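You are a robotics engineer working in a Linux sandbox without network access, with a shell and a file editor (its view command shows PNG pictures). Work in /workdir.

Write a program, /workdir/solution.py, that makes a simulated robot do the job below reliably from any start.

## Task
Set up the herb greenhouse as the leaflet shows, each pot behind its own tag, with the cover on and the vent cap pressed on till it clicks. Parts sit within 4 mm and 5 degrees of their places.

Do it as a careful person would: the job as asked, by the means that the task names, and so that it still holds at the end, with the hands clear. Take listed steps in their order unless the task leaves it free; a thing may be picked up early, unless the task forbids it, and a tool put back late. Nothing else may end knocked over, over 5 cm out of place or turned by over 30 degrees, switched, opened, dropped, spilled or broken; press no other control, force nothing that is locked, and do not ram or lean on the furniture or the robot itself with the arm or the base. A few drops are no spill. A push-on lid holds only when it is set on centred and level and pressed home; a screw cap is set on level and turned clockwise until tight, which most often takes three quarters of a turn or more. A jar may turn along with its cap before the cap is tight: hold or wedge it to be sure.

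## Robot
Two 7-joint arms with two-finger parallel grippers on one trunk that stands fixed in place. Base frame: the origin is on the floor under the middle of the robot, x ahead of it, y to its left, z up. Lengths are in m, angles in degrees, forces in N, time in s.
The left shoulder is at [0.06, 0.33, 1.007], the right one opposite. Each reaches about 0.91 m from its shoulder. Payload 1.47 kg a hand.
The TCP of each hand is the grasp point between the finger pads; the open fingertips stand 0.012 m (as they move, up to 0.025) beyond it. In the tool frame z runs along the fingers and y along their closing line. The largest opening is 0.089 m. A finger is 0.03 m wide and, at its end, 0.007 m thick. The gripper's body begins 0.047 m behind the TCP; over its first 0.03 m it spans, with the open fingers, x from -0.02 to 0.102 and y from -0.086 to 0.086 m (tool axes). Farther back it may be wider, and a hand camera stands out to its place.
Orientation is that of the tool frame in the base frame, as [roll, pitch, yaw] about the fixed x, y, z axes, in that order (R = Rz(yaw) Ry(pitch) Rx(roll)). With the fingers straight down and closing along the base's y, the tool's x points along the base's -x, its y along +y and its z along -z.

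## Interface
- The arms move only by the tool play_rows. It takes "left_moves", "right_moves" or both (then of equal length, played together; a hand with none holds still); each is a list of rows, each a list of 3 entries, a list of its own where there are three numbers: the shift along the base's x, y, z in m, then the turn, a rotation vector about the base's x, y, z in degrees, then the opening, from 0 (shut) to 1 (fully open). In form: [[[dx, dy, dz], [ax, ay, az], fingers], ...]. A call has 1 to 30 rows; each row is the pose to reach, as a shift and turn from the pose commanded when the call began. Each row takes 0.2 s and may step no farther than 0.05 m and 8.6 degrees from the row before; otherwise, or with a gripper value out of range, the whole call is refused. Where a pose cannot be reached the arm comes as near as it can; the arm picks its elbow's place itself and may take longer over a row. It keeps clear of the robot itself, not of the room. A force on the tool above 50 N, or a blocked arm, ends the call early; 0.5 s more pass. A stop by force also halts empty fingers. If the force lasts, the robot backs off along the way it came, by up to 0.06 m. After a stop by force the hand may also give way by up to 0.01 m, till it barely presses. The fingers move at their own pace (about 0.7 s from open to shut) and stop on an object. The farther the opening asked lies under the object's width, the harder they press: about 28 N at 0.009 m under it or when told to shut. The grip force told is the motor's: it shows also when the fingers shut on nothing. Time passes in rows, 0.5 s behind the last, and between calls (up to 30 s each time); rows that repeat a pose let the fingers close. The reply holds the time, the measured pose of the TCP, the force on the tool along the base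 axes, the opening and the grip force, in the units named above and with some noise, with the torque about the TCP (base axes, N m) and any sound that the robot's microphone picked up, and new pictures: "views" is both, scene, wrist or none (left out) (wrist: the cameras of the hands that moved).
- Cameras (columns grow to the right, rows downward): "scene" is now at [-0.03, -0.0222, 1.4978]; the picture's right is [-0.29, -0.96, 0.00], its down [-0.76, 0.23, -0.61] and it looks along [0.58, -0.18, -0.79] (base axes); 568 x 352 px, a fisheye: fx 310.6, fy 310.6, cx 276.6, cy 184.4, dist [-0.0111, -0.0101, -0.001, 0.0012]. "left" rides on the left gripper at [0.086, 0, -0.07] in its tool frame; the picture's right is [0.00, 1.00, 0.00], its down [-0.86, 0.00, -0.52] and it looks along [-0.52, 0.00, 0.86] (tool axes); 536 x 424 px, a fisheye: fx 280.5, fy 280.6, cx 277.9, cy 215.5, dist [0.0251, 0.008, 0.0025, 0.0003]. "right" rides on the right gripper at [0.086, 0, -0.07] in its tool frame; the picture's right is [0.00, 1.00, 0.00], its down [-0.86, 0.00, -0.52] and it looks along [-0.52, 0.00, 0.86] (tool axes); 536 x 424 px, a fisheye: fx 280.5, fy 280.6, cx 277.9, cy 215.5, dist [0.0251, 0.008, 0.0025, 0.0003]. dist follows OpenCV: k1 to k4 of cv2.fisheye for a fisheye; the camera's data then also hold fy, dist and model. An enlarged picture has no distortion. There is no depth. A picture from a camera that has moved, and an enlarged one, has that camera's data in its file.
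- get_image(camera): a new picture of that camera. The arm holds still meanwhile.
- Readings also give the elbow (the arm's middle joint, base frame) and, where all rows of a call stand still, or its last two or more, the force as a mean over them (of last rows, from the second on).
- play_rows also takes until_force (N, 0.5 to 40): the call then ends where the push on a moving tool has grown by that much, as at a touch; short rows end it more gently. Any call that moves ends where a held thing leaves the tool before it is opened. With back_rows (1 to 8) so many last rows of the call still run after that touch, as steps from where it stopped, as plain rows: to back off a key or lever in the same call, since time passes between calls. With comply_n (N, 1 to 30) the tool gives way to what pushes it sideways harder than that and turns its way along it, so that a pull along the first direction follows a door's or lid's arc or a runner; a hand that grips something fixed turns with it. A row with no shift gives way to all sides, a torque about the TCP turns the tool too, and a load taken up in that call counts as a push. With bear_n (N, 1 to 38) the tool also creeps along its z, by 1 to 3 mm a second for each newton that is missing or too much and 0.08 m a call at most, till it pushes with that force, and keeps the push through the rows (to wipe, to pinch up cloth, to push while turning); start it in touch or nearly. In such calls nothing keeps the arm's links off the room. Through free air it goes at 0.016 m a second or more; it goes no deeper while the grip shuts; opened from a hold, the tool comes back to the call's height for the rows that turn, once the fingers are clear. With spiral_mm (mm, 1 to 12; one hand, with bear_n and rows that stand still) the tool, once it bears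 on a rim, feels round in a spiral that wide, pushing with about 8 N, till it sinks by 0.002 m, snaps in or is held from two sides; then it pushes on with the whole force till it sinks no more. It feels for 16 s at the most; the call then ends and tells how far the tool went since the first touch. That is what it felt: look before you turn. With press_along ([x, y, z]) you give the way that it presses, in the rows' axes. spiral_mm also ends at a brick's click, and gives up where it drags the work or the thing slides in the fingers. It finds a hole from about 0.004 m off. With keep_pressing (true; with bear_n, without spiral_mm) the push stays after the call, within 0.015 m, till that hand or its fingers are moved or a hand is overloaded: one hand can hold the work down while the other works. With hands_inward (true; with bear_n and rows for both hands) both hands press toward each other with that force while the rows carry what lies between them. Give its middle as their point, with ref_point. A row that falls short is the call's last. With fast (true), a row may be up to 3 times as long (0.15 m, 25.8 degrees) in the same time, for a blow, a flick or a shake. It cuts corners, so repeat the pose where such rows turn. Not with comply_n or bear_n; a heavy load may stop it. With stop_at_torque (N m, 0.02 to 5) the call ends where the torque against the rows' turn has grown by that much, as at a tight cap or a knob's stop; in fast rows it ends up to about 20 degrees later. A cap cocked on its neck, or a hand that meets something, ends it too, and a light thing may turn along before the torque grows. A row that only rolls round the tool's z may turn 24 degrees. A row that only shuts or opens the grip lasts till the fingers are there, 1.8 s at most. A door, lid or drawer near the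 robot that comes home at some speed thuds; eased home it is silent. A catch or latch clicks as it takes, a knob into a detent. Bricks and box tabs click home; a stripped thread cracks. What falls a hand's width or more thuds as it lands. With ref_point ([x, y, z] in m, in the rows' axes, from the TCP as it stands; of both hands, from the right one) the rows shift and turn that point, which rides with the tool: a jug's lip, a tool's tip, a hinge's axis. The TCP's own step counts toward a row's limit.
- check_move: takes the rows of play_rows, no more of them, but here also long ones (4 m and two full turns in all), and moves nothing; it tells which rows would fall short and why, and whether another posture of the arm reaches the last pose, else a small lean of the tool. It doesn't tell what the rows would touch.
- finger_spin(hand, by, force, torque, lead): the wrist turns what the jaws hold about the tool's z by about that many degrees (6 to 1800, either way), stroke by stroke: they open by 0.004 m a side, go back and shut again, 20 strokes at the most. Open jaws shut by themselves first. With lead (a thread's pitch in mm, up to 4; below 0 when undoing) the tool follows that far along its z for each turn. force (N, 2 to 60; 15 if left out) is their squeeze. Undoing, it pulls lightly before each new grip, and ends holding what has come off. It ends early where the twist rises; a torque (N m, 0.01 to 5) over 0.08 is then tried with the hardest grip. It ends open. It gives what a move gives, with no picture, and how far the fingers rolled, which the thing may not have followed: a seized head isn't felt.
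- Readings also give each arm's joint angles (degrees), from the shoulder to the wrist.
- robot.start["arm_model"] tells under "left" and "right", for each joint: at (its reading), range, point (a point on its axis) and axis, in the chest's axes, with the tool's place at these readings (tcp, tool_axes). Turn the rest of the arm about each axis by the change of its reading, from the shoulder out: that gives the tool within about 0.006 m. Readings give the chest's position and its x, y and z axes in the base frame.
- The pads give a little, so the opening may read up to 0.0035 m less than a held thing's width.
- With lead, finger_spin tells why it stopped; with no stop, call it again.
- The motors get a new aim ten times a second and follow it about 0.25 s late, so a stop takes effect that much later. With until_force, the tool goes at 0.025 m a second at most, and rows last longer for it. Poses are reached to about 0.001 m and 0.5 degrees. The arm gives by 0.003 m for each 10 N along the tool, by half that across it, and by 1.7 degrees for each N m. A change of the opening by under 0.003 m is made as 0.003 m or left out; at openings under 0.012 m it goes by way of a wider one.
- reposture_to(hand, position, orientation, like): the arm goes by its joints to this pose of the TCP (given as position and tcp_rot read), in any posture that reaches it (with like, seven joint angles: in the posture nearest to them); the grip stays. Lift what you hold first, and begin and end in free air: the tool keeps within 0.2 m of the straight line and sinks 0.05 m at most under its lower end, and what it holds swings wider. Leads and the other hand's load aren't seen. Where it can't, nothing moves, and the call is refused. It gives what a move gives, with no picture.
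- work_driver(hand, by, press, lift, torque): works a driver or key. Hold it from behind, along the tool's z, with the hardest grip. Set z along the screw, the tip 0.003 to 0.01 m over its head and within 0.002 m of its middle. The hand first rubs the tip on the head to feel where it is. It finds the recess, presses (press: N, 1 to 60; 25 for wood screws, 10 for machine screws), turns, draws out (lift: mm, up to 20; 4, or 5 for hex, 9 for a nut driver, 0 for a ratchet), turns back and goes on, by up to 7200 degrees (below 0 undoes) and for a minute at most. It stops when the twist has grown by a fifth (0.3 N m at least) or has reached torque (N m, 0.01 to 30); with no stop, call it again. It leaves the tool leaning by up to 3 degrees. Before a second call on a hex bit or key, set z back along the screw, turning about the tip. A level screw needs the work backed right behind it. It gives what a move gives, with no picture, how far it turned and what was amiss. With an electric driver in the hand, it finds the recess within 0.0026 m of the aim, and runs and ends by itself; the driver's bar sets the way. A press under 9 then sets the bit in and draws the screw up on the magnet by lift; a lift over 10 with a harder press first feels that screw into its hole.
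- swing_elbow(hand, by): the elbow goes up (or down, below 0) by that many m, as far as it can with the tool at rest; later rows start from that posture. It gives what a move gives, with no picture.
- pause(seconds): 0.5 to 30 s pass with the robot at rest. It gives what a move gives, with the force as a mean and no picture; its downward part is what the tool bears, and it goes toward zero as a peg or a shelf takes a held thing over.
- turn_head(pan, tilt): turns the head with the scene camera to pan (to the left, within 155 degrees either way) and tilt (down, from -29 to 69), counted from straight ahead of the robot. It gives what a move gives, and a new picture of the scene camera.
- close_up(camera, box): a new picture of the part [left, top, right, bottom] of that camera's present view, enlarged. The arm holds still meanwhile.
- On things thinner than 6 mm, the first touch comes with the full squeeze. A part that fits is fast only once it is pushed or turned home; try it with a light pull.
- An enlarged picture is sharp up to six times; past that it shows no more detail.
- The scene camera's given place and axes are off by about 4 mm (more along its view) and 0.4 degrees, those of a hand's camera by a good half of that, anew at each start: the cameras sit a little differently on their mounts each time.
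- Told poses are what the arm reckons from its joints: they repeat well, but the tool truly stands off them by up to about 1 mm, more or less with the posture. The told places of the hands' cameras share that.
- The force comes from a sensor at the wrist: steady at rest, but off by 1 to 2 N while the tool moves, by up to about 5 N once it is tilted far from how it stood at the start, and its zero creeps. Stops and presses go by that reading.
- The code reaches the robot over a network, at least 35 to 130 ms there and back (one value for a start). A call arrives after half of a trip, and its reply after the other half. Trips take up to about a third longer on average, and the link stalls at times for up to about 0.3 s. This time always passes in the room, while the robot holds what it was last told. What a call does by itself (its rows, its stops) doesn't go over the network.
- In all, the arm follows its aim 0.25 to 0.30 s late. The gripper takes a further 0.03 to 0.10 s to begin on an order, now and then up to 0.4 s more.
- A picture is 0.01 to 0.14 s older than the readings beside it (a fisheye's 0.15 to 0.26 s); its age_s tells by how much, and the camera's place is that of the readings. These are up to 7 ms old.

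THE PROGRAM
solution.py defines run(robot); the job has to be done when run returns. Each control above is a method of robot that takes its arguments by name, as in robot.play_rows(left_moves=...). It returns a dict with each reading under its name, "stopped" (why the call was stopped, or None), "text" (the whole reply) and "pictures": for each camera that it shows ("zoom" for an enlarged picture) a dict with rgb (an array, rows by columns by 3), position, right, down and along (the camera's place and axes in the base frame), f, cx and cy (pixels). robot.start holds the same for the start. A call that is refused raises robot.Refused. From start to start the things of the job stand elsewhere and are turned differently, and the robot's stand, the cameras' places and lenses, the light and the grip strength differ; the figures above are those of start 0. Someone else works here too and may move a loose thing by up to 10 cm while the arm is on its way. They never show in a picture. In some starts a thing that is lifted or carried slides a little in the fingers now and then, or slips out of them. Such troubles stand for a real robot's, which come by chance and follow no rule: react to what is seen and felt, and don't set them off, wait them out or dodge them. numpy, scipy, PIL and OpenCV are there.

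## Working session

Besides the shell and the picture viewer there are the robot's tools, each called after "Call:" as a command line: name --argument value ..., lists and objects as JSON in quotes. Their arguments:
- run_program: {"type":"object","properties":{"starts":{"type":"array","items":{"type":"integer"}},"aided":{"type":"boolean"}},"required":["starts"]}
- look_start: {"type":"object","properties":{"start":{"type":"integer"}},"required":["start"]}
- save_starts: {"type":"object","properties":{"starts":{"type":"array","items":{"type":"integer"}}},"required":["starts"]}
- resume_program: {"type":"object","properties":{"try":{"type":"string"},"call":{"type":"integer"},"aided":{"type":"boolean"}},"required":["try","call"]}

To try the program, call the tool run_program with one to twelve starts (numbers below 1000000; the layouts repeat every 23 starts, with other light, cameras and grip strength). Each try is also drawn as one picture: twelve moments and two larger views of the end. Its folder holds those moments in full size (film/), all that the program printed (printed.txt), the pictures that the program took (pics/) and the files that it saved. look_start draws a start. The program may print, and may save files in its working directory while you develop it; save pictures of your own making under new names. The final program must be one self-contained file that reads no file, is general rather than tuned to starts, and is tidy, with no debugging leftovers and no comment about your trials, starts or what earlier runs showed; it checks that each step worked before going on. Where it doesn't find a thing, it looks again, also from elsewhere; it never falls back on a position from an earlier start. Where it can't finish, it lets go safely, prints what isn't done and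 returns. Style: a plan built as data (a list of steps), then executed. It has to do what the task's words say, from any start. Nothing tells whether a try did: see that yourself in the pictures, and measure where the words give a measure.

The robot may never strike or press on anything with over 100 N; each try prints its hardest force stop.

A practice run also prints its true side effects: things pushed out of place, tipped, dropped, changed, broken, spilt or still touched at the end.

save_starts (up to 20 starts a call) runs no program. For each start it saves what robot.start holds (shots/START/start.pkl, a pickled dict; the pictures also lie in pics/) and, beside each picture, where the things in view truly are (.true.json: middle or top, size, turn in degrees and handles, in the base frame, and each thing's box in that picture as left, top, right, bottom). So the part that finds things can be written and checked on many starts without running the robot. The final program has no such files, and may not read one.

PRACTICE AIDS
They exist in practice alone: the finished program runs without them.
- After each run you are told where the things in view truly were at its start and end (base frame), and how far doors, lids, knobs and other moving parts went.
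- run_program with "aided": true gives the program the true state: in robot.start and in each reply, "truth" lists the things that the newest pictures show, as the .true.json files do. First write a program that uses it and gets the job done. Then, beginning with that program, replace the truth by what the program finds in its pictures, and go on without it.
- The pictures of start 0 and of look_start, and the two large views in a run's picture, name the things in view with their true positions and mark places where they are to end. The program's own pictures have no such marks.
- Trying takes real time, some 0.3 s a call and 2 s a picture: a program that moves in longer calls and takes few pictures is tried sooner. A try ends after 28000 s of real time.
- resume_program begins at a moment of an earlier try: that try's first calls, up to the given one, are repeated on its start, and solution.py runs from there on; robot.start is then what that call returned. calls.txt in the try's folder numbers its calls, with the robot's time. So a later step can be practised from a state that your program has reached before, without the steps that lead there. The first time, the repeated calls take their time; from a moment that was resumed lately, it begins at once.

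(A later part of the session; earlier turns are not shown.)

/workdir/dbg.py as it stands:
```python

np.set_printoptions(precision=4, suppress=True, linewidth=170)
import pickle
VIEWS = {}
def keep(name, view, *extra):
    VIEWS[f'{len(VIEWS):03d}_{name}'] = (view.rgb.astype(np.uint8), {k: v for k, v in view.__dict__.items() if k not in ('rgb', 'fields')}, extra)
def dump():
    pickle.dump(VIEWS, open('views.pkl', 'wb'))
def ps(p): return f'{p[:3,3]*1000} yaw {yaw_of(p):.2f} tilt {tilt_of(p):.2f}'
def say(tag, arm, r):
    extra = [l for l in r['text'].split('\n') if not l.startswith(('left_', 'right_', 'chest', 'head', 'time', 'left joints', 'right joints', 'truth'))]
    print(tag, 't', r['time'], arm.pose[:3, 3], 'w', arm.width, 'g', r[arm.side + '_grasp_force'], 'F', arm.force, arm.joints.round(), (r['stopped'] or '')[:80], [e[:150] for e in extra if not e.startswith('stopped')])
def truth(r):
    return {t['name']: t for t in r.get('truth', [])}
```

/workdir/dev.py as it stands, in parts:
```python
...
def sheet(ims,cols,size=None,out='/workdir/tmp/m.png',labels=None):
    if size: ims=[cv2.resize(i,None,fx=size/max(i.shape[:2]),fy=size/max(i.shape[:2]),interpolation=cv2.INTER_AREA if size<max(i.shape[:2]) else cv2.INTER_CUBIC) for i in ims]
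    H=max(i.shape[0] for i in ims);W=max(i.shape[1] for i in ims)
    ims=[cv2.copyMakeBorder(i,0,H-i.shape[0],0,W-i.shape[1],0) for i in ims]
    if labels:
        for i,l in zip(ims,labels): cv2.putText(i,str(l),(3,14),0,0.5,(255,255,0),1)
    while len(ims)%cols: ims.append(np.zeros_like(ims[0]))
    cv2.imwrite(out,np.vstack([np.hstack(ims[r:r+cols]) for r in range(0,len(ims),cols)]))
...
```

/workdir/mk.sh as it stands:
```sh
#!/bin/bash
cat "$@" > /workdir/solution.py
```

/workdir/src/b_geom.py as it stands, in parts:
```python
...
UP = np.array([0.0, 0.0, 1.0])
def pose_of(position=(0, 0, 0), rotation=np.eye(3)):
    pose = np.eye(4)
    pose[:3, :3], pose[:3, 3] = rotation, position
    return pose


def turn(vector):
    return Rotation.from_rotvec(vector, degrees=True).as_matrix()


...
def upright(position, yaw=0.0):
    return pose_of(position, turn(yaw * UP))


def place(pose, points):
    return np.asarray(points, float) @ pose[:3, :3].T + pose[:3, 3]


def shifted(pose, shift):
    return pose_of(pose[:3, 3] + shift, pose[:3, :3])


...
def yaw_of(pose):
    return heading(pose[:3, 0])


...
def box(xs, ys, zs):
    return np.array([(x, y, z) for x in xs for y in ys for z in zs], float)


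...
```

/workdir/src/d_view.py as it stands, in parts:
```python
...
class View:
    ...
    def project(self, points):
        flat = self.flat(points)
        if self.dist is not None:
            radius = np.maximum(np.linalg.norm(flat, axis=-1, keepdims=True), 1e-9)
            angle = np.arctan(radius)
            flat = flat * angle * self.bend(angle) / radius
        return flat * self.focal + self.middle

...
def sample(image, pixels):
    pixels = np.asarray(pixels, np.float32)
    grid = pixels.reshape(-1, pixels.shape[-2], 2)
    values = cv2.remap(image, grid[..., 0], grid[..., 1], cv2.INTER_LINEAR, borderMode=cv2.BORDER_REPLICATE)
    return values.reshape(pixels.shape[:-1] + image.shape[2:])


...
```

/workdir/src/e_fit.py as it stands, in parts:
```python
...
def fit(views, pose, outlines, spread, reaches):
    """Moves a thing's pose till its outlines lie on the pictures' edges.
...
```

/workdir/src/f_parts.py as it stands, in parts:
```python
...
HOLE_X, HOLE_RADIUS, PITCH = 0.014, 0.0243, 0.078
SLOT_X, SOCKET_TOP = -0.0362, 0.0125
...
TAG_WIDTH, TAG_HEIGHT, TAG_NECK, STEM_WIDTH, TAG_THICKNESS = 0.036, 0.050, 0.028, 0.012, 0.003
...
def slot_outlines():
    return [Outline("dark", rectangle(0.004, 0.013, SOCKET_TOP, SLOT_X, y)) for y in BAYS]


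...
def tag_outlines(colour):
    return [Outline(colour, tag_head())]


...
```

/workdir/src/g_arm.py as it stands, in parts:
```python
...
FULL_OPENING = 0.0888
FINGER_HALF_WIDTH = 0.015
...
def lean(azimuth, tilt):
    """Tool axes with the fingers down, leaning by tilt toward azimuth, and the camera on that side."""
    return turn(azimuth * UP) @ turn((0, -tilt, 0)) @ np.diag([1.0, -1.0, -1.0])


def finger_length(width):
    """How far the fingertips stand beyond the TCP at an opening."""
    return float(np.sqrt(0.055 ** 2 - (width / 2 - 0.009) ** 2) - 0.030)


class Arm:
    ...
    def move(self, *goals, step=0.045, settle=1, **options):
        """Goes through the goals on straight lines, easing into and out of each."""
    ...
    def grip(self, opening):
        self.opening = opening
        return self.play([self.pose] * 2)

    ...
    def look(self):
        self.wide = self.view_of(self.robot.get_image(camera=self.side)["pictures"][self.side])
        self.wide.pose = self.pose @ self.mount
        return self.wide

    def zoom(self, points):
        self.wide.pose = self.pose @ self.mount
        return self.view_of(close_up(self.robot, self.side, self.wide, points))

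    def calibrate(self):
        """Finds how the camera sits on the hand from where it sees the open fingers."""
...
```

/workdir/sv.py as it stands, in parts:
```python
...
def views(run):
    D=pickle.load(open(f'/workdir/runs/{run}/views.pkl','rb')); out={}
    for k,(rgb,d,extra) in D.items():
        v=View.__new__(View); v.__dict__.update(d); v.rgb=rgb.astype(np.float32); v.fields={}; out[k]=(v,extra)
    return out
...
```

```bash
cd /workdir; cat e4.py sv.py kin.py mont.py geo.py
```

```text
def pinch(point, az, tilt, width, inset=0.005):
    """tool pose with the fingertips' low corner at the height of point, inset nearer than it"""
    R = lean(az, tilt)
    corner = np.array(point) - inset * turn(az * UP)[:, 0]
    return pose_of(corner - R @ (-FINGER_HALF_WIDTH, 0, finger_length(width)), R)

def hover(arm, point, az, tilt, dist):
    R = lean(az, tilt)
    return pose_of(np.array(point) - (R @ arm.mount[:3, 2]) * dist - R @ arm.mount[:3, 3], R)

def run(robot):
    try: go(robot)
    finally: dump()

def go(robot):
    L, R = Arm(robot, 'left'), Arm(robot, 'right')
    say('rp', R, R.reposture(pose_of([0.5, -0.42, 1.02], lean(0, 15))))
    say('rp', L, L.reposture(pose_of([0.5, 0.48, 1.02], lean(0, 15))))
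    T = truth(robot.turn_head(pan=0, tilt=44))
    tp = lambda n, z, dy=90: upright(T[n]['centre'][:2] + [z], T[n]['yaw'] + dy)
    trough, deck = tp('herb trough', .74), tp('pot deck', .766)
    say('hov', R, R.move(hover(R, trough[:3, 3] + [-.02, -.03, .06], 15, 32, 0.24), settle=3))
    print(R.calibrate(), R.mount[:3, 3])
    v = R.look(); f = fit([v], trough, trough_outlines(), [.01, .01, .005, 0, 0, 3], (.008, .004, .002, .001)); trough = f.pose; keep('trough', v, f.pose)
    print('trough', ps(f.pose), f[1:])
    say('hov', R, R.move(hover(R, deck[:3, 3], yaw_of(deck), 25, 0.24), settle=3))
    v = R.look(); f = fit([v], deck, deck_outlines(), [.01, .01, .005, 0, 0, 3], (.008, .004, .002, .001)); deck = f.pose; keep('deck', v, f.pose)
    print('deck', ps(f.pose), f[1:])
    g = pinch(place(deck, (SLOT_X, 0, 0.001)), yaw_of(deck), 25, 0.024, 0.003)
    R.opening = 0.04
    say('above', R, R.move(shifted(g, 0.05 * UP), settle=2))
    keep('deck_above', R.look(), deck)
    say('down', R, R.move(g, until_force=4))
    say('shut', R, R.grip(0))
    keep('deck_shut', R.look(), deck)
    say('lift', R, R.move(shifted(R.pose, 0.06 * UP), step=0.02, settle=3))
    v = R.look(); f = fit([v], shifted(deck, 0.06 * UP), deck_outlines(), [.005] * 3 + [3] * 3, (.008, .004, .002, .001)); keep('deck_held', v, f.pose)
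    print('held', ps(f.pose), f[1:])
    held = np.linalg.inv(R.pose) @ f.pose
    seat = trough @ pose_of(DECK_SEAT * UP)
    say('carry', R, R.move(shifted(seat, 0.03 * UP) @ np.linalg.inv(held), step=0.03, settle=3))
    v = R.look(); f = fit([v], R.pose @ held, deck_outlines(), [.005] * 3 + [3] * 3, (.008, .004, .002, .001)); keep('deck_over', v, f.pose)
    print('held', ps(f.pose), f[1:])
    held = np.linalg.inv(R.pose) @ f.pose
    say('lower', R, R.move(shifted(seat, -0.012 * UP) @ np.linalg.inv(held), until_force=4))
    print(ps(R.pose @ held), ps(seat))
    say('open', R, R.grip(0.036))
    say('up', R, R.move(shifted(R.pose, 0.04 * UP), hover(R, trough[:3, 3] + [-.02, -.03, .06], 15, 32, 0.2), settle=3))
    v = R.look(); f = fit([v], seat, deck_outlines()[:-1], [.005] * 3 + [1] * 3, (.008, .004, .002, .001)); keep('deck_in', v, f.pose)
    print('in', ps(np.linalg.inv(trough) @ f.pose), f[1:])
    say('park', R, R.move(pose_of([0.5, -0.42, 1.02], lean(0, 15))))
    # left arm
    say('hov', L, L.move(hover(L, trough[:3, 3] + [-.02, .03, .06], -15, 32, 0.22), settle=3))
    print(L.calibrate(), L.mount[:3, 3])
    v = L.look(); f = fit([v], f.pose, deck_outlines()[:-1], [.005] * 3 + [0, 0, 1], (.008, .004, .002, .001)); keep('deck_in', v, f.pose); deck = f.pose
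    print('in', ps(f.pose), f[1:])
    az = yaw_of(deck)
    for name, colour, y in (('basil', 'red', PITCH), ('chives', 'blue', 0), ('sage', 'yellow', -PITCH)):
        pot = tp(name + ' pot', .75)
        g = pinch(place(pot, (0, 0, POT_COLLAR - 0.005)), -20, 30, 0.054, 0.006)
        L.opening = 0.074
        say('above', L, L.move(shifted(g, 0.07 * UP), settle=3))
        v = L.look(); f = fit([v], pot, pot_outlines(colour), [.01, .01, .002, 0, 0, 0], (.006, .003, .002, .001)); pot = f.pose; keep('pot', v, f.pose, colour)
        print('pot', ps(f.pose), f[1:])
        g = pinch(place(pot, (0, 0, POT_COLLAR - 0.005)), -20, 30, 0.054, 0.006)
        say('down', L, L.move(shifted(g, 0.03 * UP), g, step=0.02))
        say('shut', L, L.grip(0.04))
        held = np.linalg.inv(L.pose) @ upright(pot[:3, 3], 35)
        say('lift', L, L.move(shifted(L.pose, 0.10 * UP), step=0.03, settle=3))
        v = L.look(); f = fit([v], L.pose @ held, pot_outlines(colour), [.003] * 3 + [3, 3, 0], (.004, .002, .001)); keep('pot_held', v, f.pose, colour)
        print('held', ps(f.pose), ps(L.pose @ held), f[1:])
        seat = deck @ pose_of((HOLE_X, y, -POT_COLLAR))
        say('carry', L, L.move(shifted(seat, 0.095 * UP) @ np.linalg.inv(held), shifted(seat, 0.02 * UP) @ np.linalg.inv(held), step=0.03, settle=3))
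        keep('pot_over', L.look(), L.pose @ held, colour)
        say('lower', L, L.move(shifted(seat, 0.006 * UP) @ np.linalg.inv(held), until_force=3))
        print(ps(L.pose @ held), ps(seat))
        say('open', L, L.grip(0.061))
        say('up', L, L.move(shifted(L.pose, 0.07 * UP), step=0.02, settle=3))
        v = L.look(); f = fit([v], seat, pot_outlines(colour)[:1], [.003] * 3 + [0, 0, 0], (.004, .002, .001)); keep('pot_in', v, f.pose, colour)
        print('in', ps(np.linalg.inv(seat) @ f.pose), f[1:])
    say('park', L, L.move(pose_of([0.55, 0.40, 1.0], lean(0, 15))))
from dev import *
def views(run):
    D=pickle.load(open(f'/workdir/runs/{run}/views.pkl','rb')); out={}
    for k,(rgb,d,extra) in D.items():
        v=View.__new__(View); v.__dict__.update(d); v.rgb=rgb.astype(np.float32); v.fields={}; out[k]=(v,extra)
    return out
if __name__=='__main__':
    ims=[];lab=[]
    for k,(v,e) in views(sys.argv[1]).items():
        if len(sys.argv)>4 and not any(a in k for a in sys.argv[4:]): continue
        n=k[4:].split('_')[0]; items=[]
        if e and n+'_outlines' in globals(): items=[(e[0],globals()[n+'_outlines'](*e[1:]))]
        ims.append(draw(v,items,2)); lab.append(k)
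    sheet(ims,int(sys.argv[2]),int(sys.argv[3]),labels=lab)
import numpy as np, pickle
from scipy.spatial.transform import Rotation as Rot
from scipy.optimize import least_squares
S=pickle.load(open('/workdir/shots/0/start.pkl','rb'))
def fk(side,q,links=False):
    m=S['arm_model'][side]; R=np.eye(3); t=np.array(S['chest position']); pts=[]
    for i in range(7):
        a=np.array(m['axis'][i]); a=a/np.linalg.norm(a); p=np.array(m['point'][i])
        pts.append(R@p+t)
        Ri=Rot.from_rotvec(a*np.radians(q[i]-m['at'][i])).as_matrix()
        t=t+R@(p-Ri@p); R=R@Ri
    out=R@np.array(m['tcp'])+t, R@np.array(m['tool_axes']).T
    return out+(pts,) if links else out
def tool(az,tilt):
    """camera on the side of az, fingers leaning toward az"""
    return Rot.from_euler('z',az,degrees=True).as_matrix()@Rot.from_euler('y',-tilt,degrees=True).as_matrix()@np.diag([1.,-1,-1])
def ik(side,p,R,q0=None):
    m=S['arm_model'][side]; rg=np.array(m['range'])
    if q0 is None: q0=np.array([0,30,0,80,0,50,0.])
    def f(q):
        P,Q=fk(side,q)
        return np.r_[(P-p)*1000,Rot.from_matrix(Q@R.T).as_rotvec(degrees=True)*5,0.002*(q-q0)]
    r=least_squares(f,q0,bounds=(rg[:,0],rg[:,1]))
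    return r.x,np.linalg.norm(r.fun[:6])
if __name__=='__main__':
    np.set_printoptions(precision=3,suppress=True)
    print(fk('right',[34.7, 62.4, -29.2, 24.5, 22.9, 88.9, -157.4],True))
    print(fk('left',[28.3, 21.5, -29.4, 98.3, 11.6, 63.2, 175.3]))
    for side,p,az in [('left',[0.72,-0.13,0.87],0),('left',[0.72,-0.13,0.87],-30),('left',[0.70,-0.13,0.87],-15),('left',[0.70,-0.13,0.87],5),('left',[0.78,0.45,0.87],0),('right',[0.73,0.11,0.9],0),('right',[0.73,0.11,0.9],35),('right',[0.73,0.11,0.9],50),('right',[0.73,0.11,0.84],-15),('right',[0.73,0.07,0.84],-15),('right',[0.7,-0.15,0.84],90),('right',[0.7,-0.3,0.84],90)]:
        print(side,p,az)
        for tilt in [10,15,20,25,30,35]:
            q,e=ik(side,np.array(p),tool(az,tilt)); print('   ',tilt,q.round(0),round(e,1))
import sys, cv2, numpy as np, os
# usage: mont.py dir cols size files...
d, cols, size = sys.argv[1], int(sys.argv[2]), int(sys.argv[3])
ims=[]
for f in sys.argv[4:]:
    import glob
    for g in sorted(glob.glob(os.path.join(d,f+'*.png'))):
        im=cv2.imread(g); s=size/max(im.shape[:2]); im=cv2.resize(im,None,fx=s,fy=s,interpolation=cv2.INTER_CUBIC if s>1 else cv2.INTER_AREA)
        cv2.putText(im,os.path.basename(g)[:-4],(3,14),0,0.5,(255,0,255),1)
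        ims.append(im)
H=max(i.shape[0] for i in ims);W=max(i.shape[1] for i in ims)
ims=[cv2.copyMakeBorder(i,0,H-i.shape[0],0,W-i.shape[1],0) for i in ims]
while len(ims)%cols: ims.append(np.zeros_like(ims[0]))
cv2.imwrite('/workdir/tmp/m.png',np.vstack([np.hstack(ims[r:r+cols]) for r in range(0,len(ims),cols)]))
import numpy as np, json, cv2, glob
np.set_printoptions(precision=4,suppress=True,linewidth=150)
def load(d,n):
    f=glob.glob(f'{d}/pics/{n}*.png')[0] if not d.endswith('.png') else d
    p=json.load(open(f[:-4]+'.json'))
    for k in ('position','right','down','along','dist'):
        if k in p: p[k]=np.array(p[k])
    p['rgb']=cv2.imread(f)[:,:,::-1].copy()
    return p
def ray(p,uv):
    uv=np.atleast_2d(np.array(uv,float))
    x=(uv[:,0]-p['cx'])/p['f']; y=(uv[:,1]-p['cy'])/p.get('fy',p['f'])
    if p.get('model')=='fisheye':
        td=np.hypot(x,y); th=td.copy(); k=p['dist']
        for _ in range(8): th=td/(1+k[0]*th**2+k[1]*th**4+k[2]*th**6+k[3]*th**8)
        s=np.sin(th)/np.maximum(td,1e-9); c=np.stack([x*s,y*s,np.cos(th)],-1)
    else: c=np.stack([x,y,np.ones_like(x)],-1)
    d=c@np.array([p['right'],p['down'],p['along']]); return d/np.linalg.norm(d,axis=1)[:,None]
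def onz(p,uv,z):
    d=ray(p,uv); return p['position']+d*((z-p['position'][2])/d[:,2])[:,None]
def onplane(p,uv,p0,n):
    d=ray(p,uv); n=np.array(n,float); return p['position']+d*(((np.array(p0)-p['position'])@n)/(d@n))[:,None]
def tri(*a):
    A=np.zeros((3,3));b=np.zeros(3);L=[]
    for p,uv in a:
        d=ray(p,uv)[0]; M=np.eye(3)-np.outer(d,d); A+=M; b+=M@p['position']; L.append((M,p['position']))
    X=np.linalg.solve(A,b); return np.r_[X,max(np.linalg.norm(M@(X-o)) for M,o in L)]
```

View /workdir/start0/pics/000_scene.png

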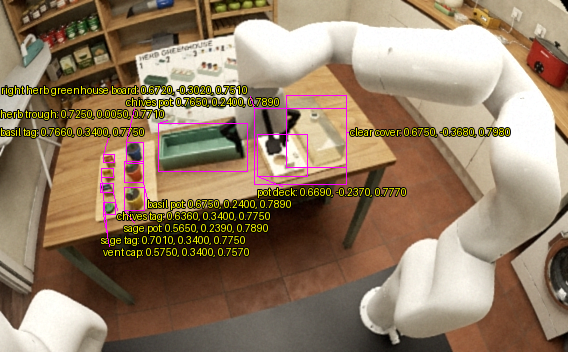

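```bash
cd /workdir; ls runs runs/006_start0 runs/004_start0/pics; cat runs/006_start0/printed.txt | cut -c1-260 | tail -50; tail -5 runs/006_start0/calls.txt; cat shots/0/pics/000_scene.true.json | head -c 3000
```

```text
runs:
002_start0
003_start0
004_start0
004_start1
004_start10
004_start2
004_start3
004_start9
005_start0
006_start0

runs/004_start0/pics:
000_left.json
000_left.png
000_right.json
000_right.png
000_scene.json
000_scene.png
004_scene.json
004_scene.png
005_zoom.json
005_zoom.png
006_zoom.json
006_zoom.png
007_zoom.json
007_zoom.png
008_right.json
008_right.png
009_right.json
009_right.png
011_right.json
011_right.png
012_right.json
012_right.png
013_right.json
013_right.png
015_right.json
015_right.png
016_right.json
016_right.png
017_right.json
017_right.png
019_right.json
019_right.png
021_left.json
021_left.png
023_left.json
023_left.png
024_left.json
024_left.png
025_left.json
025_left.png
027_left.json
027_left.png
028_left.json
028_left.png
029_left.json
029_left.png
031_left.json
031_left.png
032_left.json
032_left.png

runs/006_start0:
calls.txt
film
film.png
pics
printed.txt
solution.py
views.pkl
lift t 25.9 [ 0.6699 -0.2743  0.855 ] w 0.024 g 28.5 F [-0.16  0.   -1.32] [-45.  53.  59.  88. -22.  60. -80.]  []
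held [ 668.3093 -237.444   825.0401] yaw 92.40 tilt 0.31 (0.9888059701492538, 0.92573402417962)
carry t 31.1 [0.6887 0.0089 0.8533] w 0.024 g 27.1 F [-0.47  0.43 -0.75] [ 26.  42.   7.  82. -31.  40.  58.]  []
held [725.4963   4.8842 823.3603] yaw -6.14 tilt 0.15 (0.9626865671641791, 0.92573402417962)
lower t 33.6 [0.6885 0.0094 0.8235] w 0.024 g 28.1 F [-0.1  0.5  0.3] [ 27.  45.   6.  82. -32.  36.  60.] stopped in row 2 (right hand): the force on the tool changed by as much as was a []
[725.3482   5.3787 793.6249] yaw -6.14 tilt 0.22 [725.4427   5.0628 793.2263] yaw -6.16 tilt 0.00
open t 34.9 [0.6885 0.0095 0.8234] w 0.0355 g 0.0 F [-0.52  0.59  0.4 ] [ 27.  45.   6.  82. -33.  36.  60.]  []
up t 37.6 [ 0.6699 -0.0361  0.8925] w 0.0355 g 0.1 F [-0.6   0.78  0.31] [ 14.  28.  12. 104. -34.  19.  38.]  []
in [-0.2501  0.4594 53.1935] yaw -0.04 tilt 0.38 (0.9616858237547893, 0.9354838709677419)
park t 41.6 [ 0.4996 -0.4203  1.02  ] w 0.0355 g 0.0 F [-0.3  0.6 -0.1] [-17. -17.   4. 130.   5.  52. -16.]  []
hov t 46.1 [0.668  0.0456 0.9147] w 0.0887 g 0.0 F [0.09 0.15 0.18] [  9.  26.  17. 105. -33.  22.  36.]  []
0.9872611464968153 [ 0.0844 -0.0015 -0.0714]
in [725.7855   6.8368 792.7974] yaw -6.01 tilt 0.38 (0.9961089494163424, 1.0)
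above t 49.1 [0.6713 0.2416 0.8834] w 0.074 g 0.0 F [ 0.   -0.15 -0.05] [-28.  24.  35. 119. -19.  13.  -1.]  []
pot [674.9429 240.9878 749.1996] yaw 0.00 tilt 0.00 (0.9895287958115183, 1.0)
down t 51.5 [0.6711 0.2416 0.813 ] w 0.074 g 0.0 F [-0.1 -0.6  0. ] [-18.  31.  23. 119. -25.   4.   3.]  []
shut t 53.0 [0.6711 0.2419 0.8133] w 0.0532 g 27.8 F [ 0.19 -0.44  0.11] [-18.  31.  23. 119. -25.   4.   3.]  []
lift t 55.3 [0.6711 0.2422 0.9126] w 0.0532 g 28.4 F [ 0.13  0.03 -0.76] [-31.  20.  39. 118. -15.  17.  -4.]  []
held [675.2087 240.8166 849.2377] yaw 34.95 tilt 0.44 [674.909  241.1935 848.499 ] yaw 34.95 tilt 0.09 (0.9956709956709957, 0.7725752508361204)
carry t 59.4 [0.7457 0.0855 0.8345] w 0.0532 g 27.6 F [-0.16 -0.01 -1.12] [-16.  57.  45.  80. -22.  35. -38.]  []
lower t 61.0 [0.7456 0.0865 0.8214] w 0.0532 g 27.8 F [ 0.  -0.3  0.3] [-16.  58.  45.  80. -22.  34. -39.]  []
[747.6509  83.151  757.2982] yaw -5.95 tilt 0.26 [747.6124  82.8318 750.4613] yaw -6.01 tilt 0.38
open t 62.3 [0.7458 0.087  0.8203] w 0.0612 g 0.1 F [-0.21  0.02  0.01] [-16.  59.  45.  79. -22.  34. -39.]  []
up t 64.8 [0.7454 0.0865 0.8905] w 0.0612 g 0.0 F [ 0.08  0.05 -0.22] [-18.  53.  49.  78. -22.  42. -37.]  []
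in [-0.9611  0.5369  1.1435] yaw 0.00 tilt 0.00 (1.0, 1.0)
above t 67.8 [0.7618 0.2418 0.8838] w 0.074 g 0.1 F [ 0.    0.02 -0.2 ] [-20.  38.  30.  95. -21.  23.  -3.]  []
pot [764.6349 241.0378 748.4608] yaw 50.00 tilt 0.00 (1.0, 1.0)
down t 70.2 [0.7606 0.2417 0.8117] w 0.074 g 0.1 F [-0.1  0.  -0.2] [-16.  45.  24.  96. -24.  15.  -0.]  []
shut t 71.7 [0.7607 0.242  0.8119] w 0.0532 g 28.0 F [-0.25  0.4  -0.08] [-16.  45.  24.  96. -24.  15.  -0.]  []
lift t 74.0 [0.7606 0.242  0.9121] w 0.0525 g 28.1 F [-0.09  0.03 -0.93] [-21.  36.  32.  94. -21.  26.  -2.]  []
held [763.8649 241.2827 848.8666] yaw 35.00 tilt 0.86 [764.5349 241.0378 848.6608] yaw 35.00 tilt 0.00 (0.9824561403508771, 0.76)
carry t 78.6 [0.7372 0.0092 0.8343] w 0.0525 g 28.1 F [-0.12 -0.04 -0.91] [ -7.  60.  44.  74. -25.  35. -31.]  []
lower t 80.3 [0.738  0.0087 0.8213] w 0.0525 g 28.2 F [-0.1  0.   0. ] [ -6.  61.  43.  74. -25.  34. -31.] stopped in row 2 (left hand): the force on the tool changed by as much as was as []
[739.7335   5.3116 757.8456] yaw -5.90 tilt 0.56 [739.4517   5.2603 750.7171] yaw -6.01 tilt 0.38
open t 81.5 [0.738  0.0087 0.8213] w 0.0612 g 0.0 F [ 0.09  0.08 -0.24] [ -6.  61.  43.  74. -25.  34. -31.]  []
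up t 84.0 [0.7382 0.0086 0.8915] w 0.0612 g 0.1 F [ 0.04  0.02 -0.43] [ -7.  55.  45.  72. -22.  41. -31.]  []
in [-0.0113 -0.0366  1.4284] yaw 0.00 tilt 0.00 (1.0, 1.0)
above t 87.4 [0.5605 0.24   0.8827] w 0.0745 g 0.0 F [-0.05 -0.12 -0.37] [-62.   6.  71. 143.   4.   5. -17.]  []
pot [565.2507 239.7605 752.1581] yaw -66.00 tilt 0.00 (0.7989690721649485, 1.0)
down t 89.7 [0.5617 0.2413 0.8162] w 0.0745 g 0.0 F [ 0.3 -0.1  0.2] [-21.  16.  27. 144. -13.  -6.  -4.]  []
shut t 91.1 [0.5617 0.2412 0.8164] w 0.052 g 27.7 F [ 0.11 -0.34  0.42] [-21.  15.  27. 144. -13.  -6.  -4.]  []
lift t 93.5 [0.5614 0.2416 0.9165] w 0.052 g 27.9 F [-0.08 -0.17 -1.03] [-102.    7.  111.  142.   -2.   12.  -12.]  []
held [565.4951 239.8196 850.6384] yaw 35.00 tilt 1.12 [564.8454 240.1988 852.2515] yaw 35.00 tilt 0.10 (0.9103139013452914, 0.7610921501706485)
carry t 99.4 [ 0.7297 -0.0689  0.8347] w 0.052 g 28.0 F [-0.06 -0.09 -1.19] [  3.  65.  44.  63. -30.  38. -24.]  []
lower t 100.9 [ 0.7305 -0.0692  0.8274] w 0.052 g 27.9 F [ 0.  -0.2 -0.2] [  3.  66.  43.  63. -30.  38. -24.] stopped in row 2 (left hand): the force on the tool changed by as much as was as []
[732.2752 -72.8514 763.1721] yaw -5.75 tilt 0.22 [731.2911 -72.3112 750.973 ] yaw -6.01 tilt 0.38
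open t 102.2 [ 0.7305 -0.0692  0.8274] w 0.0612 g 0.0 F [ 0.04 -0.18 -0.41] [  3.  66.  43.  63. -30.  38. -24.]  []
up t 104.7 [ 0.7308 -0.0688  0.8977] w 0.0612 g 0.0 F [-0.24  0.11 -0.4 ] [  3.  60.  45.  61. -27.  44. -24.]  []
in [0.6255 0.1111 0.0202] yaw 0.00 tilt 0.00 (1.0, 1.0)
park t 109.3 [0.5496 0.3995 0.9997] w 0.0612 g 0.0 F [-0.2  0.1 -0.1] [-54.  -9.  43. 123.  12.  50. -17.]  []
58 100.9 s play_rows
59 102.2 s play_rows
60 104.7 s play_rows
61 104.8 s get_image
62 109.3 s play_rows
{"time_s": 0.0, "things": [{"name": "herb trough", "centre": [0.725, 0.005, 0.771], "size": [0.28, 0.12, 0.062], "yaw": -96.0, "tilt": 0, "foot_top_z": [0.74, 0.802], "box": [158, 123, 247, 171]}, {"name": "pot deck", "centre": [0.669, -0.237, 0.777], "size": [0.266, 0.106, 0.03], "yaw": 2.0, "tilt": 0, "foot_top_z": [0.762, 0.792], "box": [257, 134, 307, 176]}, {"name": "basil pot", "centre": [0.675, 0.24, 0.789], "size": [0.054, 0.054, 0.078], "yaw": -90.0, "tilt": 0, "foot_top_z": [0.75, 0.827], "box": [124, 161, 143, 182]}, {"name": "basil tag", "centre": [0.766, 0.34, 0.775], "size": [0.036, 0.003, 0.05], "yaw": -90.0, "tilt": 1, "foot_top_z": [0.75, 0.8], "box": [103, 154, 114, 162]}, {"name": "chives pot", "centre": [0.765, 0.24, 0.789], "size": [0.054, 0.054, 0.078], "yaw": -40.0, "tilt": 0, "foot_top_z": [0.75, 0.827], "box": [126, 142, 143, 163]}, {"name": "chives tag", "centre": [0.636, 0.34, 0.775], "size": [0.036, 0.003, 0.05], "yaw": -90.0, "tilt": 1, "foot_top_z": [0.75, 0.8], "box": [100, 183, 113, 192]}, {"name": "sage pot", "centre": [0.565, 0.239, 0.789], "size": [0.054, 0.054, 0.078], "yaw": -156.0, "tilt": 0, "foot_top_z": [0.75, 0.827], "box": [124, 187, 144, 210]}, {"name": "sage tag", "centre": [0.701, 0.34, 0.775], "size": [0.036, 0.003, 0.05], "yaw":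 -90.0, "tilt": 1, "foot_top_z": [0.75, 0.8], "box": [101, 168, 113, 177]}, {"name": "clear cover", "centre": [0.675, -0.368, 0.798], "size": [0.265, 0.105, 0.097], "yaw": 2.0, "tilt": 0, "foot_top_z": [0.75, 0.847], "box": [286, 95, 346, 167]}, {"name": "vent cap", "centre": [0.575, 0.34, 0.757], "size": [0.037, 0.037, 0.014], "yaw": -90.0, "tilt": 0, "foot_top_z": [0.75, 0.764], "box": [103, 202, 115, 214]}, {"name": "right herb greenhouse board", "centre": [0.672, -0.302, 0.751], "size": [0.25, 0.3, 0.022], "yaw": -88.0, "tilt": 0, "foot_top_z": [0.74, 0.762], "box": [254, 108, 346, 184]}]}
```

```bash
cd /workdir
cat > common.py <<'EOF'

def pinch(point, az, tilt, width, inset=0.005):
    R = lean(az, tilt)
    corner = np.array(point) - inset * turn(az * UP)[:, 0]
    return pose_of(corner - R @ (-FINGER_HALF_WIDTH, 0, finger_length(width)), R)

def hover(arm, point, az, tilt, dist):
    R = lean(az, tilt)
    return pose_of(np.array(point) - (R @ arm.mount[:3, 2]) * dist - R @ arm.mount[:3, 3], R)

def run(robot):
    try: go(robot)
    finally: dump()
EOF
cat > e5.py <<'EOF'

def go(robot):
    L, R = Arm(robot, 'left'), Arm(robot, 'right')
    T = truth(robot.turn_head(pan=0, tilt=44))
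    tp = lambda n, z, dy=90: upright(T[n]['centre'][:2] + [z], T[n]['yaw'] + dy)
    L.opening = FULL_OPENING
    deck = tp('pot deck', .7933)
    say('hov', L, L.move(hover(L, deck[:3, 3] + [-.02, .03, .01], -15, 32, 0.24), settle=3))
    print(L.calibrate(), L.mount[:3, 3])
    v = L.look(); f = fit([v], deck, slot_outlines(), [.005] * 3 + [0, 0, 1], (.004, .002, .001)); keep('slot_in', v, f.pose); deck = f.pose
    print('in', ps(f.pose), f[1:])
    name, colour, y = 'basil', 'red', PITCH
    tag = tp(name + ' tag', .75)
    L.opening = 0.056
    for az, tilt, dist in ((0, 30, 0.2), (0, 15, 0.2), (40, 30, 0.2)):
        say('hov', L, L.move(hover(L, tag[:3, 3] + [0, 0, 0.04], az, tilt, dist), settle=3))
        v = L.look(); keep('tag_w', v, tag, colour)
        z = L.zoom(place(tag, box((-.025, .025), (-.025, .025), (0, .05)))); keep('tag_z', z, tag, colour)
    g = pinch(place(tag, (0, 0, TAG_NECK - 0.001)), yaw_of(tag), 25, TAG_WIDTH, 0.005)
    say('above', L, L.move(shifted(g, 0.04 * UP), settle=3))
    v = L.look(); keep('tag_w', v, tag, colour)
    z = L.zoom(place(tag, box((-.025, .025), (-.025, .025), (0, .05)))); keep('tag_z', z, tag, colour)
    say('down', L, L.move(g, until_force=3))
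    z = L.zoom(place(tag, box((-.025, .025), (-.025, .025), (0, .05)))); keep('tag_z', z, tag, colour)
    say('shut', L, L.grip(0.03))
    held = np.linalg.inv(L.pose) @ tag
    z = L.zoom(place(tag, box((-.025, .025), (-.025, .025), (0, .05)))); keep('tag_z', z, tag, colour)
    say('lift', L, L.move(shifted(L.pose, 0.06 * UP), step=0.02, settle=3))
    tag = L.pose @ held
    v = L.look(); keep('tag_w', v, tag, colour)
    z = L.zoom(place(tag, box((-.025, .025), (-.025, .025), (0, .05)))); keep('tag_z', z, tag, colour)
    over = deck @ pose_of((SLOT_X, y, SOCKET_TOP + 0.01))
    say('carry', L, L.move(shifted(over, 0.06 * UP) @ np.linalg.inv(held), over @ np.linalg.inv(held), step=0.03, settle=3))
    tag = L.pose @ held
    v = L.look(); keep('tag_w', v, tag, colour)
    z = L.zoom(place(tag, box((-.025, .025), (-.025, .025), (-.01, .05)))); keep('tag_z', z, tag, colour)
    robot.get_image(camera='scene')
EOF
./mk.sh src/*.py dbg.py common.py e5.py
```

```text
(no output)
```

Call:
resume_program --try "006_start0" --call 62 --aided true

```text
start 0: the program ran to its end; ended at 140 s after 27 calls; force stops 0; side effects: hp tag0 is still touched; picture: runs/007_start0/film.png
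truly, at the start (base frame, m): herb trough middle [0.725, 0.005, 0.771], turned -96.0 degrees; pot deck middle [0.669, -0.237, 0.777], turned 2.0 degrees; basil pot middle [0.675, 0.24, 0.789], turned -90.0 degrees; basil tag middle [0.766, 0.34, 0.775], turned -90.0 degrees; chives pot middle [0.765, 0.24, 0.789], turned -40.0 degrees; chives tag middle [0.636, 0.34, 0.775], turned -90.0 degrees; sage pot middle [0.565, 0.239, 0.789], turned -156.0 degrees; sage tag middle [0.701, 0.34, 0.775], turned -90.0 degrees; clear cover middle [0.675, -0.368, 0.798], turned 2.0 degrees; vent cap middle [0.575, 0.34, 0.757], turned -90.0 degrees; right herb greenhouse board middle [0.672, -0.302, 0.751], turned -88.0 degrees
truly, at the end (base frame, m): herb trough middle [0.725, 0.005, 0.771], turned -96.0 degrees; pot deck middle [0.726, 0.006, 0.805], turned -96.0 degrees; basil pot middle [0.747, 0.082, 0.793], turned -133.0 degrees; basil tag middle [0.697, 0.087, 0.842], turned -96.0 degrees; chives pot middle [0.739, 0.004, 0.793], turned -77.0 degrees; chives tag middle [0.636, 0.34, 0.775], turned -90.0 degrees; sage pot middle [0.732, -0.073, 0.793], turned 164.0 degrees; sage tag middle [0.701, 0.34, 0.775], turned -90.0 degrees; clear cover middle [0.675, -0.368, 0.798], turned 2.0 degrees; vent cap middle [0.575, 0.34, 0.757], turned -90.0 degrees; left herb greenhouse board middle [0.69, 0.285, 0.758], turned -90.0 degrees; herb greenhouse leaflet middle [0.974, -0.026, 0.873], turned -92.0 degrees; right herb greenhouse board middle [0.672, -0.302, 0.751], turned -88.0 degrees
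hov t 114.3 [0.6685 0.046  0.9386] w 0.0887 g 0.2 F [-0.13  0.16 -0.36] [-11.  29.  42. 102. -50.  31.  45.]  []
1.0 [ 0.0844 -0.0015 -0.0715]
in [726.1906   6.8316 794.2093] yaw -6.06 tilt 0.00 (0.9767441860465116, 1.0)
hov t 118.1 [0.7328 0.3383 0.8855] w 0.056 g 0.0 F [ 0.05 -0.02 -0.32] [-36.  35.  38. 103. -44.  23.  29.]  []
hov t 120.2 [0.7582 0.3383 0.891 ] w 0.056 g 0.0 F [-0.06  0.17 -0.32] [-28.  46.  40.  78. -35.  53.  18.]  []
hov t 123.6 [0.7422 0.3171 0.886 ] w 0.056 g 0.0 F [ 0.11 -0.16 -0.01] [-12.  35.  22.  91. -52.  45.  79.]  []
above t 126.7 [0.7639 0.3405 0.8457] w 0.056 g 0.1 F [-0.13  0.   -0.21] [-30.  45.  36.  90. -44.  32.  26.]  []
down t 129.5 [0.7644 0.3394 0.805 ] w 0.056 g 0.1 F [ 0.  -0.2 -0.3] [-29.  49.  34.  90. -48.  28.  29.]  []
shut t 131.6 [0.7644 0.3394 0.8053] w 0.036 g 16.0 F [-0.02 -0.05 -0.18] [-29.  49.  34.  90. -48.  28.  29.]  []
lift t 134.1 [0.7644 0.3394 0.8649] w 0.036 g 16.0 F [ 0.03 -0.22 -0.07] [-31.  44.  38.  90. -43.  33.  25.]  []
carry t 139.2 [0.6966 0.0879 0.8725] w 0.036 g 16.2 F [ 0.03 -0.06 -0.65] [ -9.  39.  38.  95. -50.  37.  48.]  []
```

```bash
cd /workdir; python sv.py 007_start0 4 480 tag_z
```

```text
(no output)
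```

View /workdir/tmp/m.png

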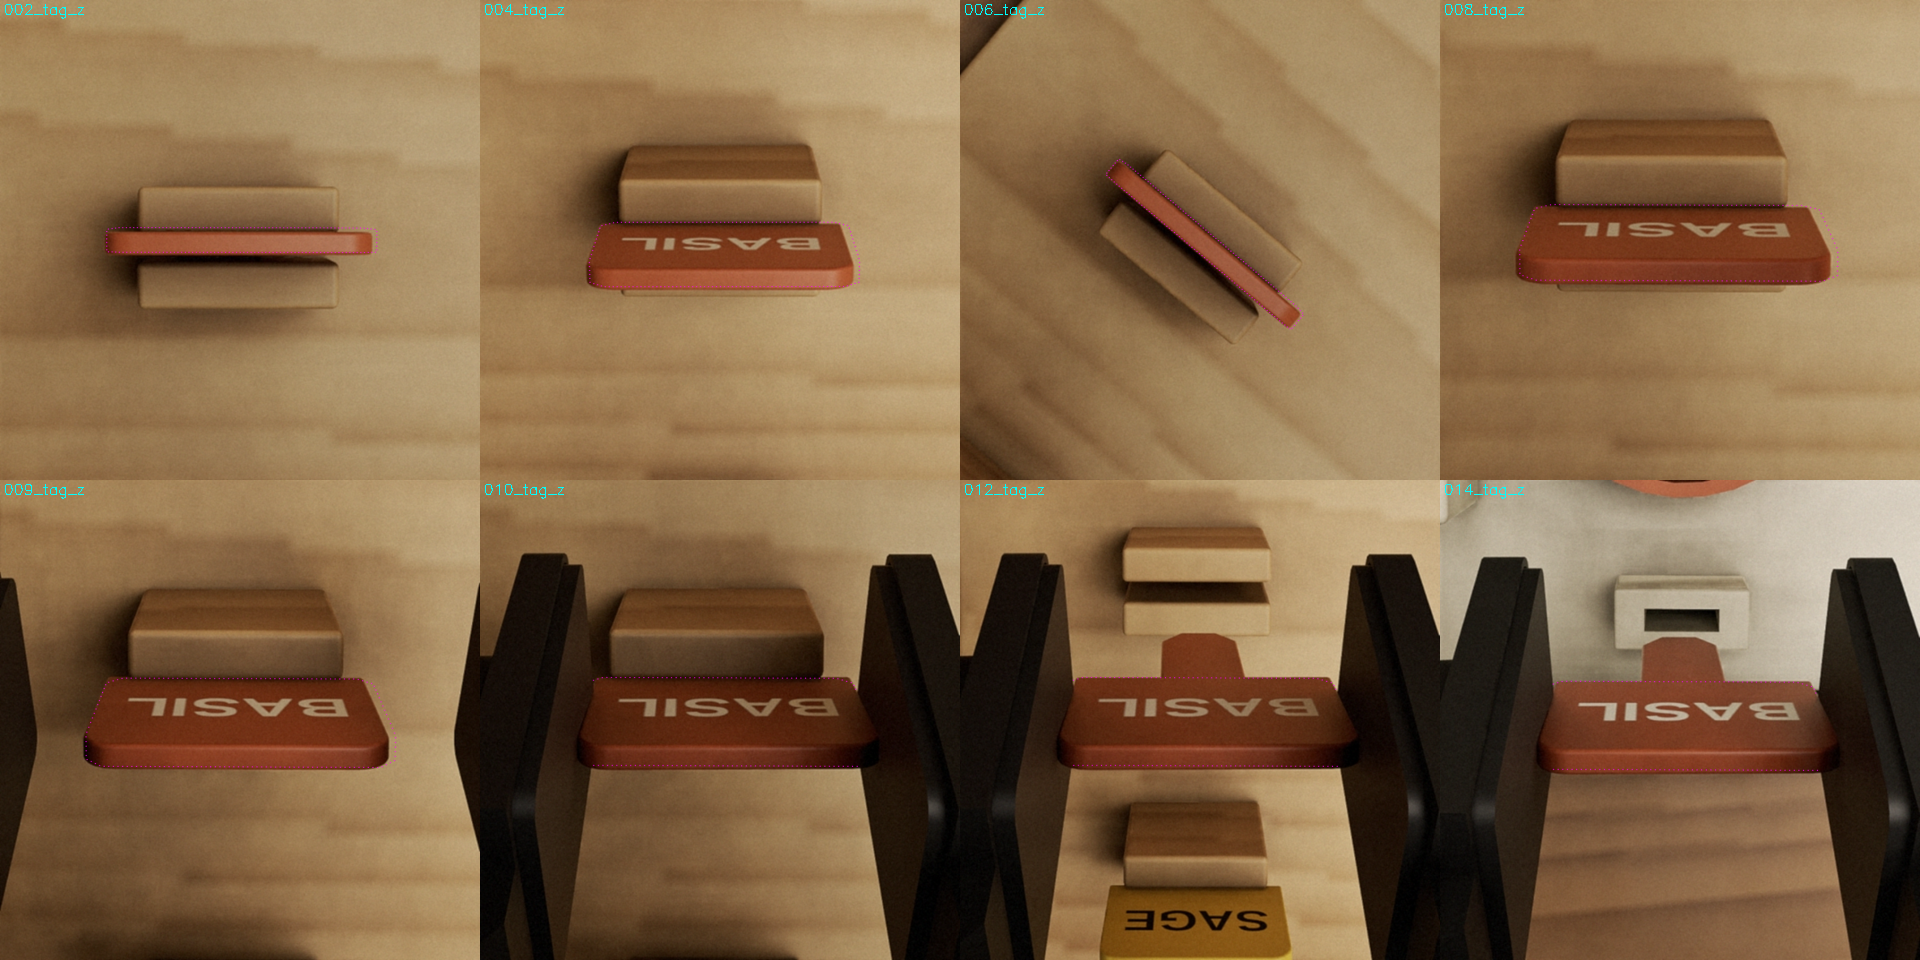

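```bash
cd /workdir; cat > t.py <<'EOF'
from sv import *
V=views('007_start0')
# rectify on tag face plane
def rect(v,pose,x,ys=(-.025,.025),zs=(-.005,.055),res=0.0001):
    Y,Z=np.meshgrid(np.arange(ys[1],ys[0],-res),np.arange(zs[1],zs[0],-res))
    P=np.stack([np.full_like(Y,x),Y,Z],-1)
    im=sample(v.rgb,v.project(place(pose,P)))[:,:,::-1].astype(np.uint8).copy()
    for y in np.arange(-.02,.021,.005): cv2.line(im,(int((ys[1]-y)/res),0),(int((ys[1]-y)/res),8),(255,255,0),1)
    for z in np.arange(0,.051,.005): cv2.line(im,(0,int((zs[1]-z)/res)),(8,int((zs[1]-z)/res)),(255,255,0),1)
    return im
ims=[]
for k in ('004_tag_z','012_tag_z','014_tag_z'):
    v,e=V[k]; print(v.rgb.shape,v.focal, np.linalg.inv(e[0])@v.pose[:,3])
    f=fit([v],e[0],tag_outlines('red'),[.002,.002,.001,0,0,2],(.002,.001,.0005)); print(ps(f.pose),ps(e[0]),f[1:])
    ims.append(rect(v,f.pose,0.0015))
sheet(ims,3)
EOF
python t.py
```

```text
(536, 536, 3) [1605.6 1605.6] [ 0.0554 -0.0002  0.2318  1.    ]Traceback (most recent call last):
  File "/workdir/t.py", line 14, in <module>
    f=fit([v],e[0],tag_outlines('red'),[.002,.002,.001,0,0,2],(.002,.001,.0005)); print(ps(f.pose),ps(e[0]),f[1:])
                                                                                        ^^
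NameError: name 'ps' is not defined
```

View /workdir/tmp/m.png

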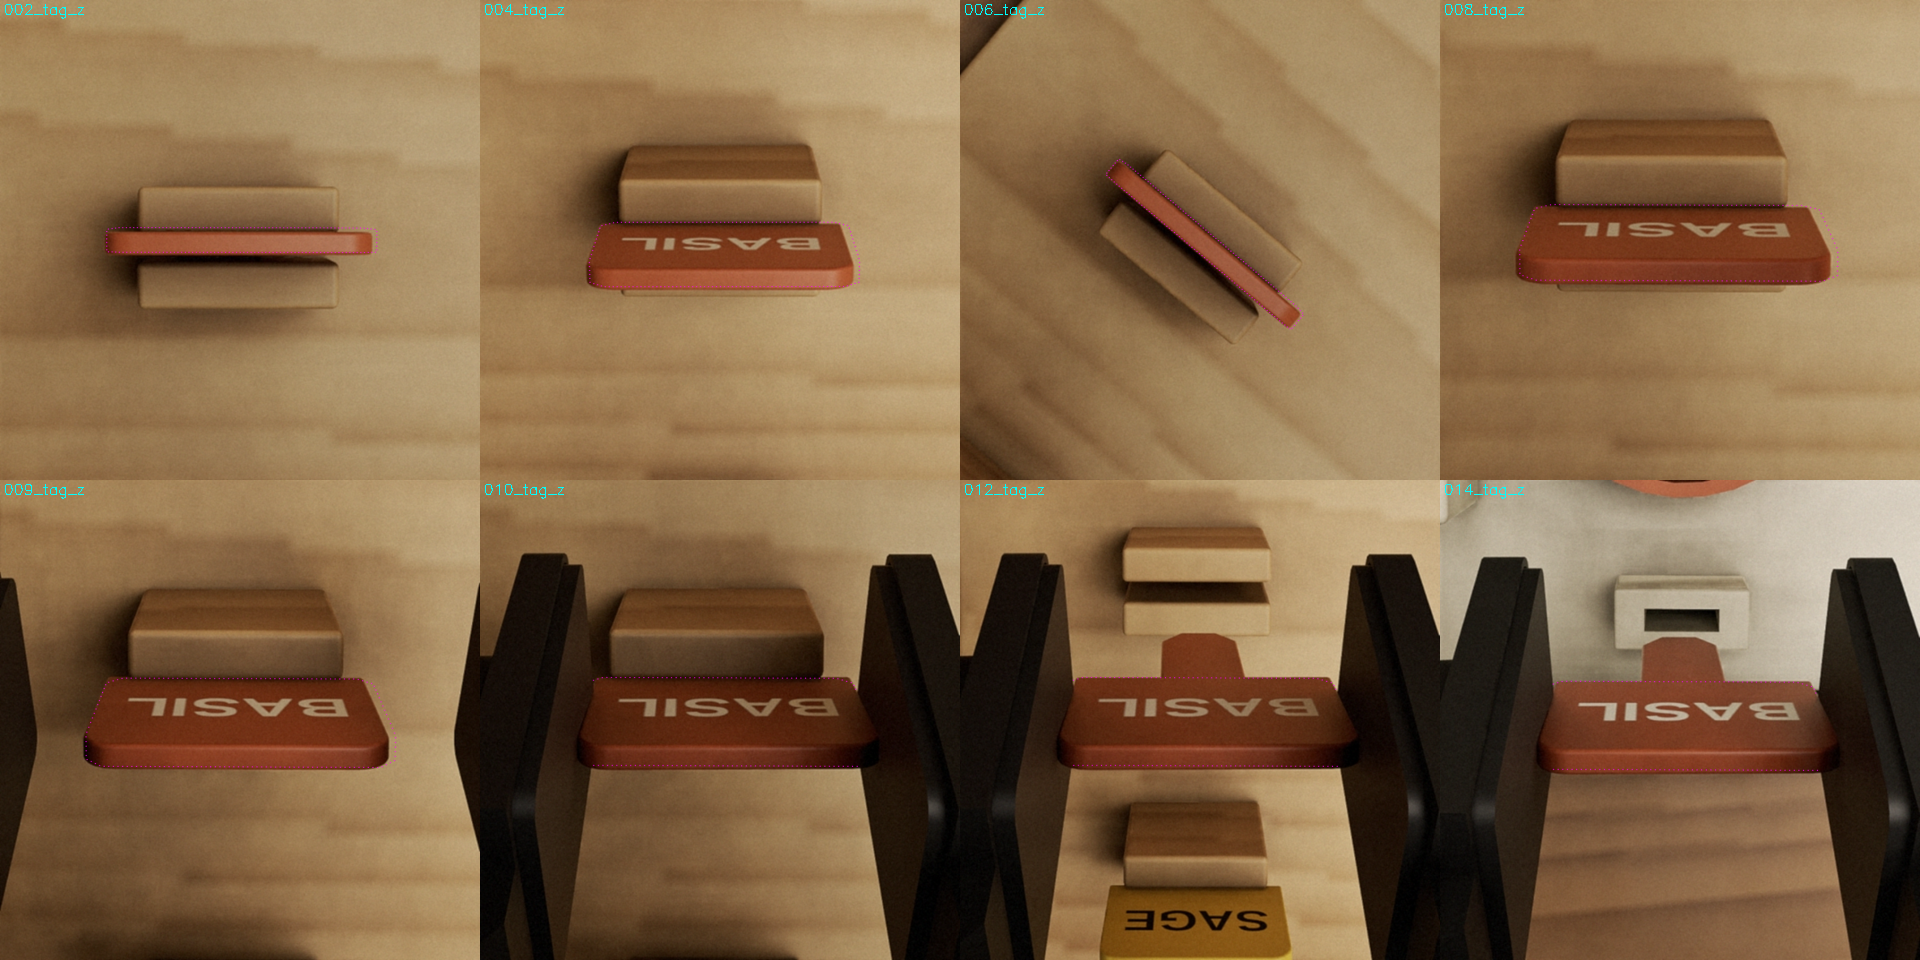

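```bash
cd /workdir; echo "def ps(p): return f'{p[:3,3]*1000} yaw {yaw_of(p):.2f} tilt {tilt_of(p):.2f}'" >> dev.py; python t.py
```

```text
(536, 536, 3) [1605.6 1605.6] [ 0.0554 -0.0002  0.2318  1.    ]
[764.9906 340.5754 748.1054] yaw -0.04 tilt 0.00 [766. 340. 750.] yaw 0.00 tilt 0.00 (0.79375, 1.0)
(536, 536, 3) [1070.9 1070.9] [0.0445 0.001  0.1558 1.    ]
[767.0034 340.6214 812.7383] yaw 0.56 tilt 0.00 [766.  340.  809.6] yaw 0.00 tilt 0.00 (0.8521739130434782, 0.71875)
(536, 536, 3) [1072.8 1072.8] [0.0445 0.001  0.1558 1.    ]
[699.439   88.6395 821.0484] yaw -5.53 tilt 0.13 [698.1486  88.2539 817.1964] yaw -5.94 tilt 0.13 (0.8407079646017699, 0.70625)
```

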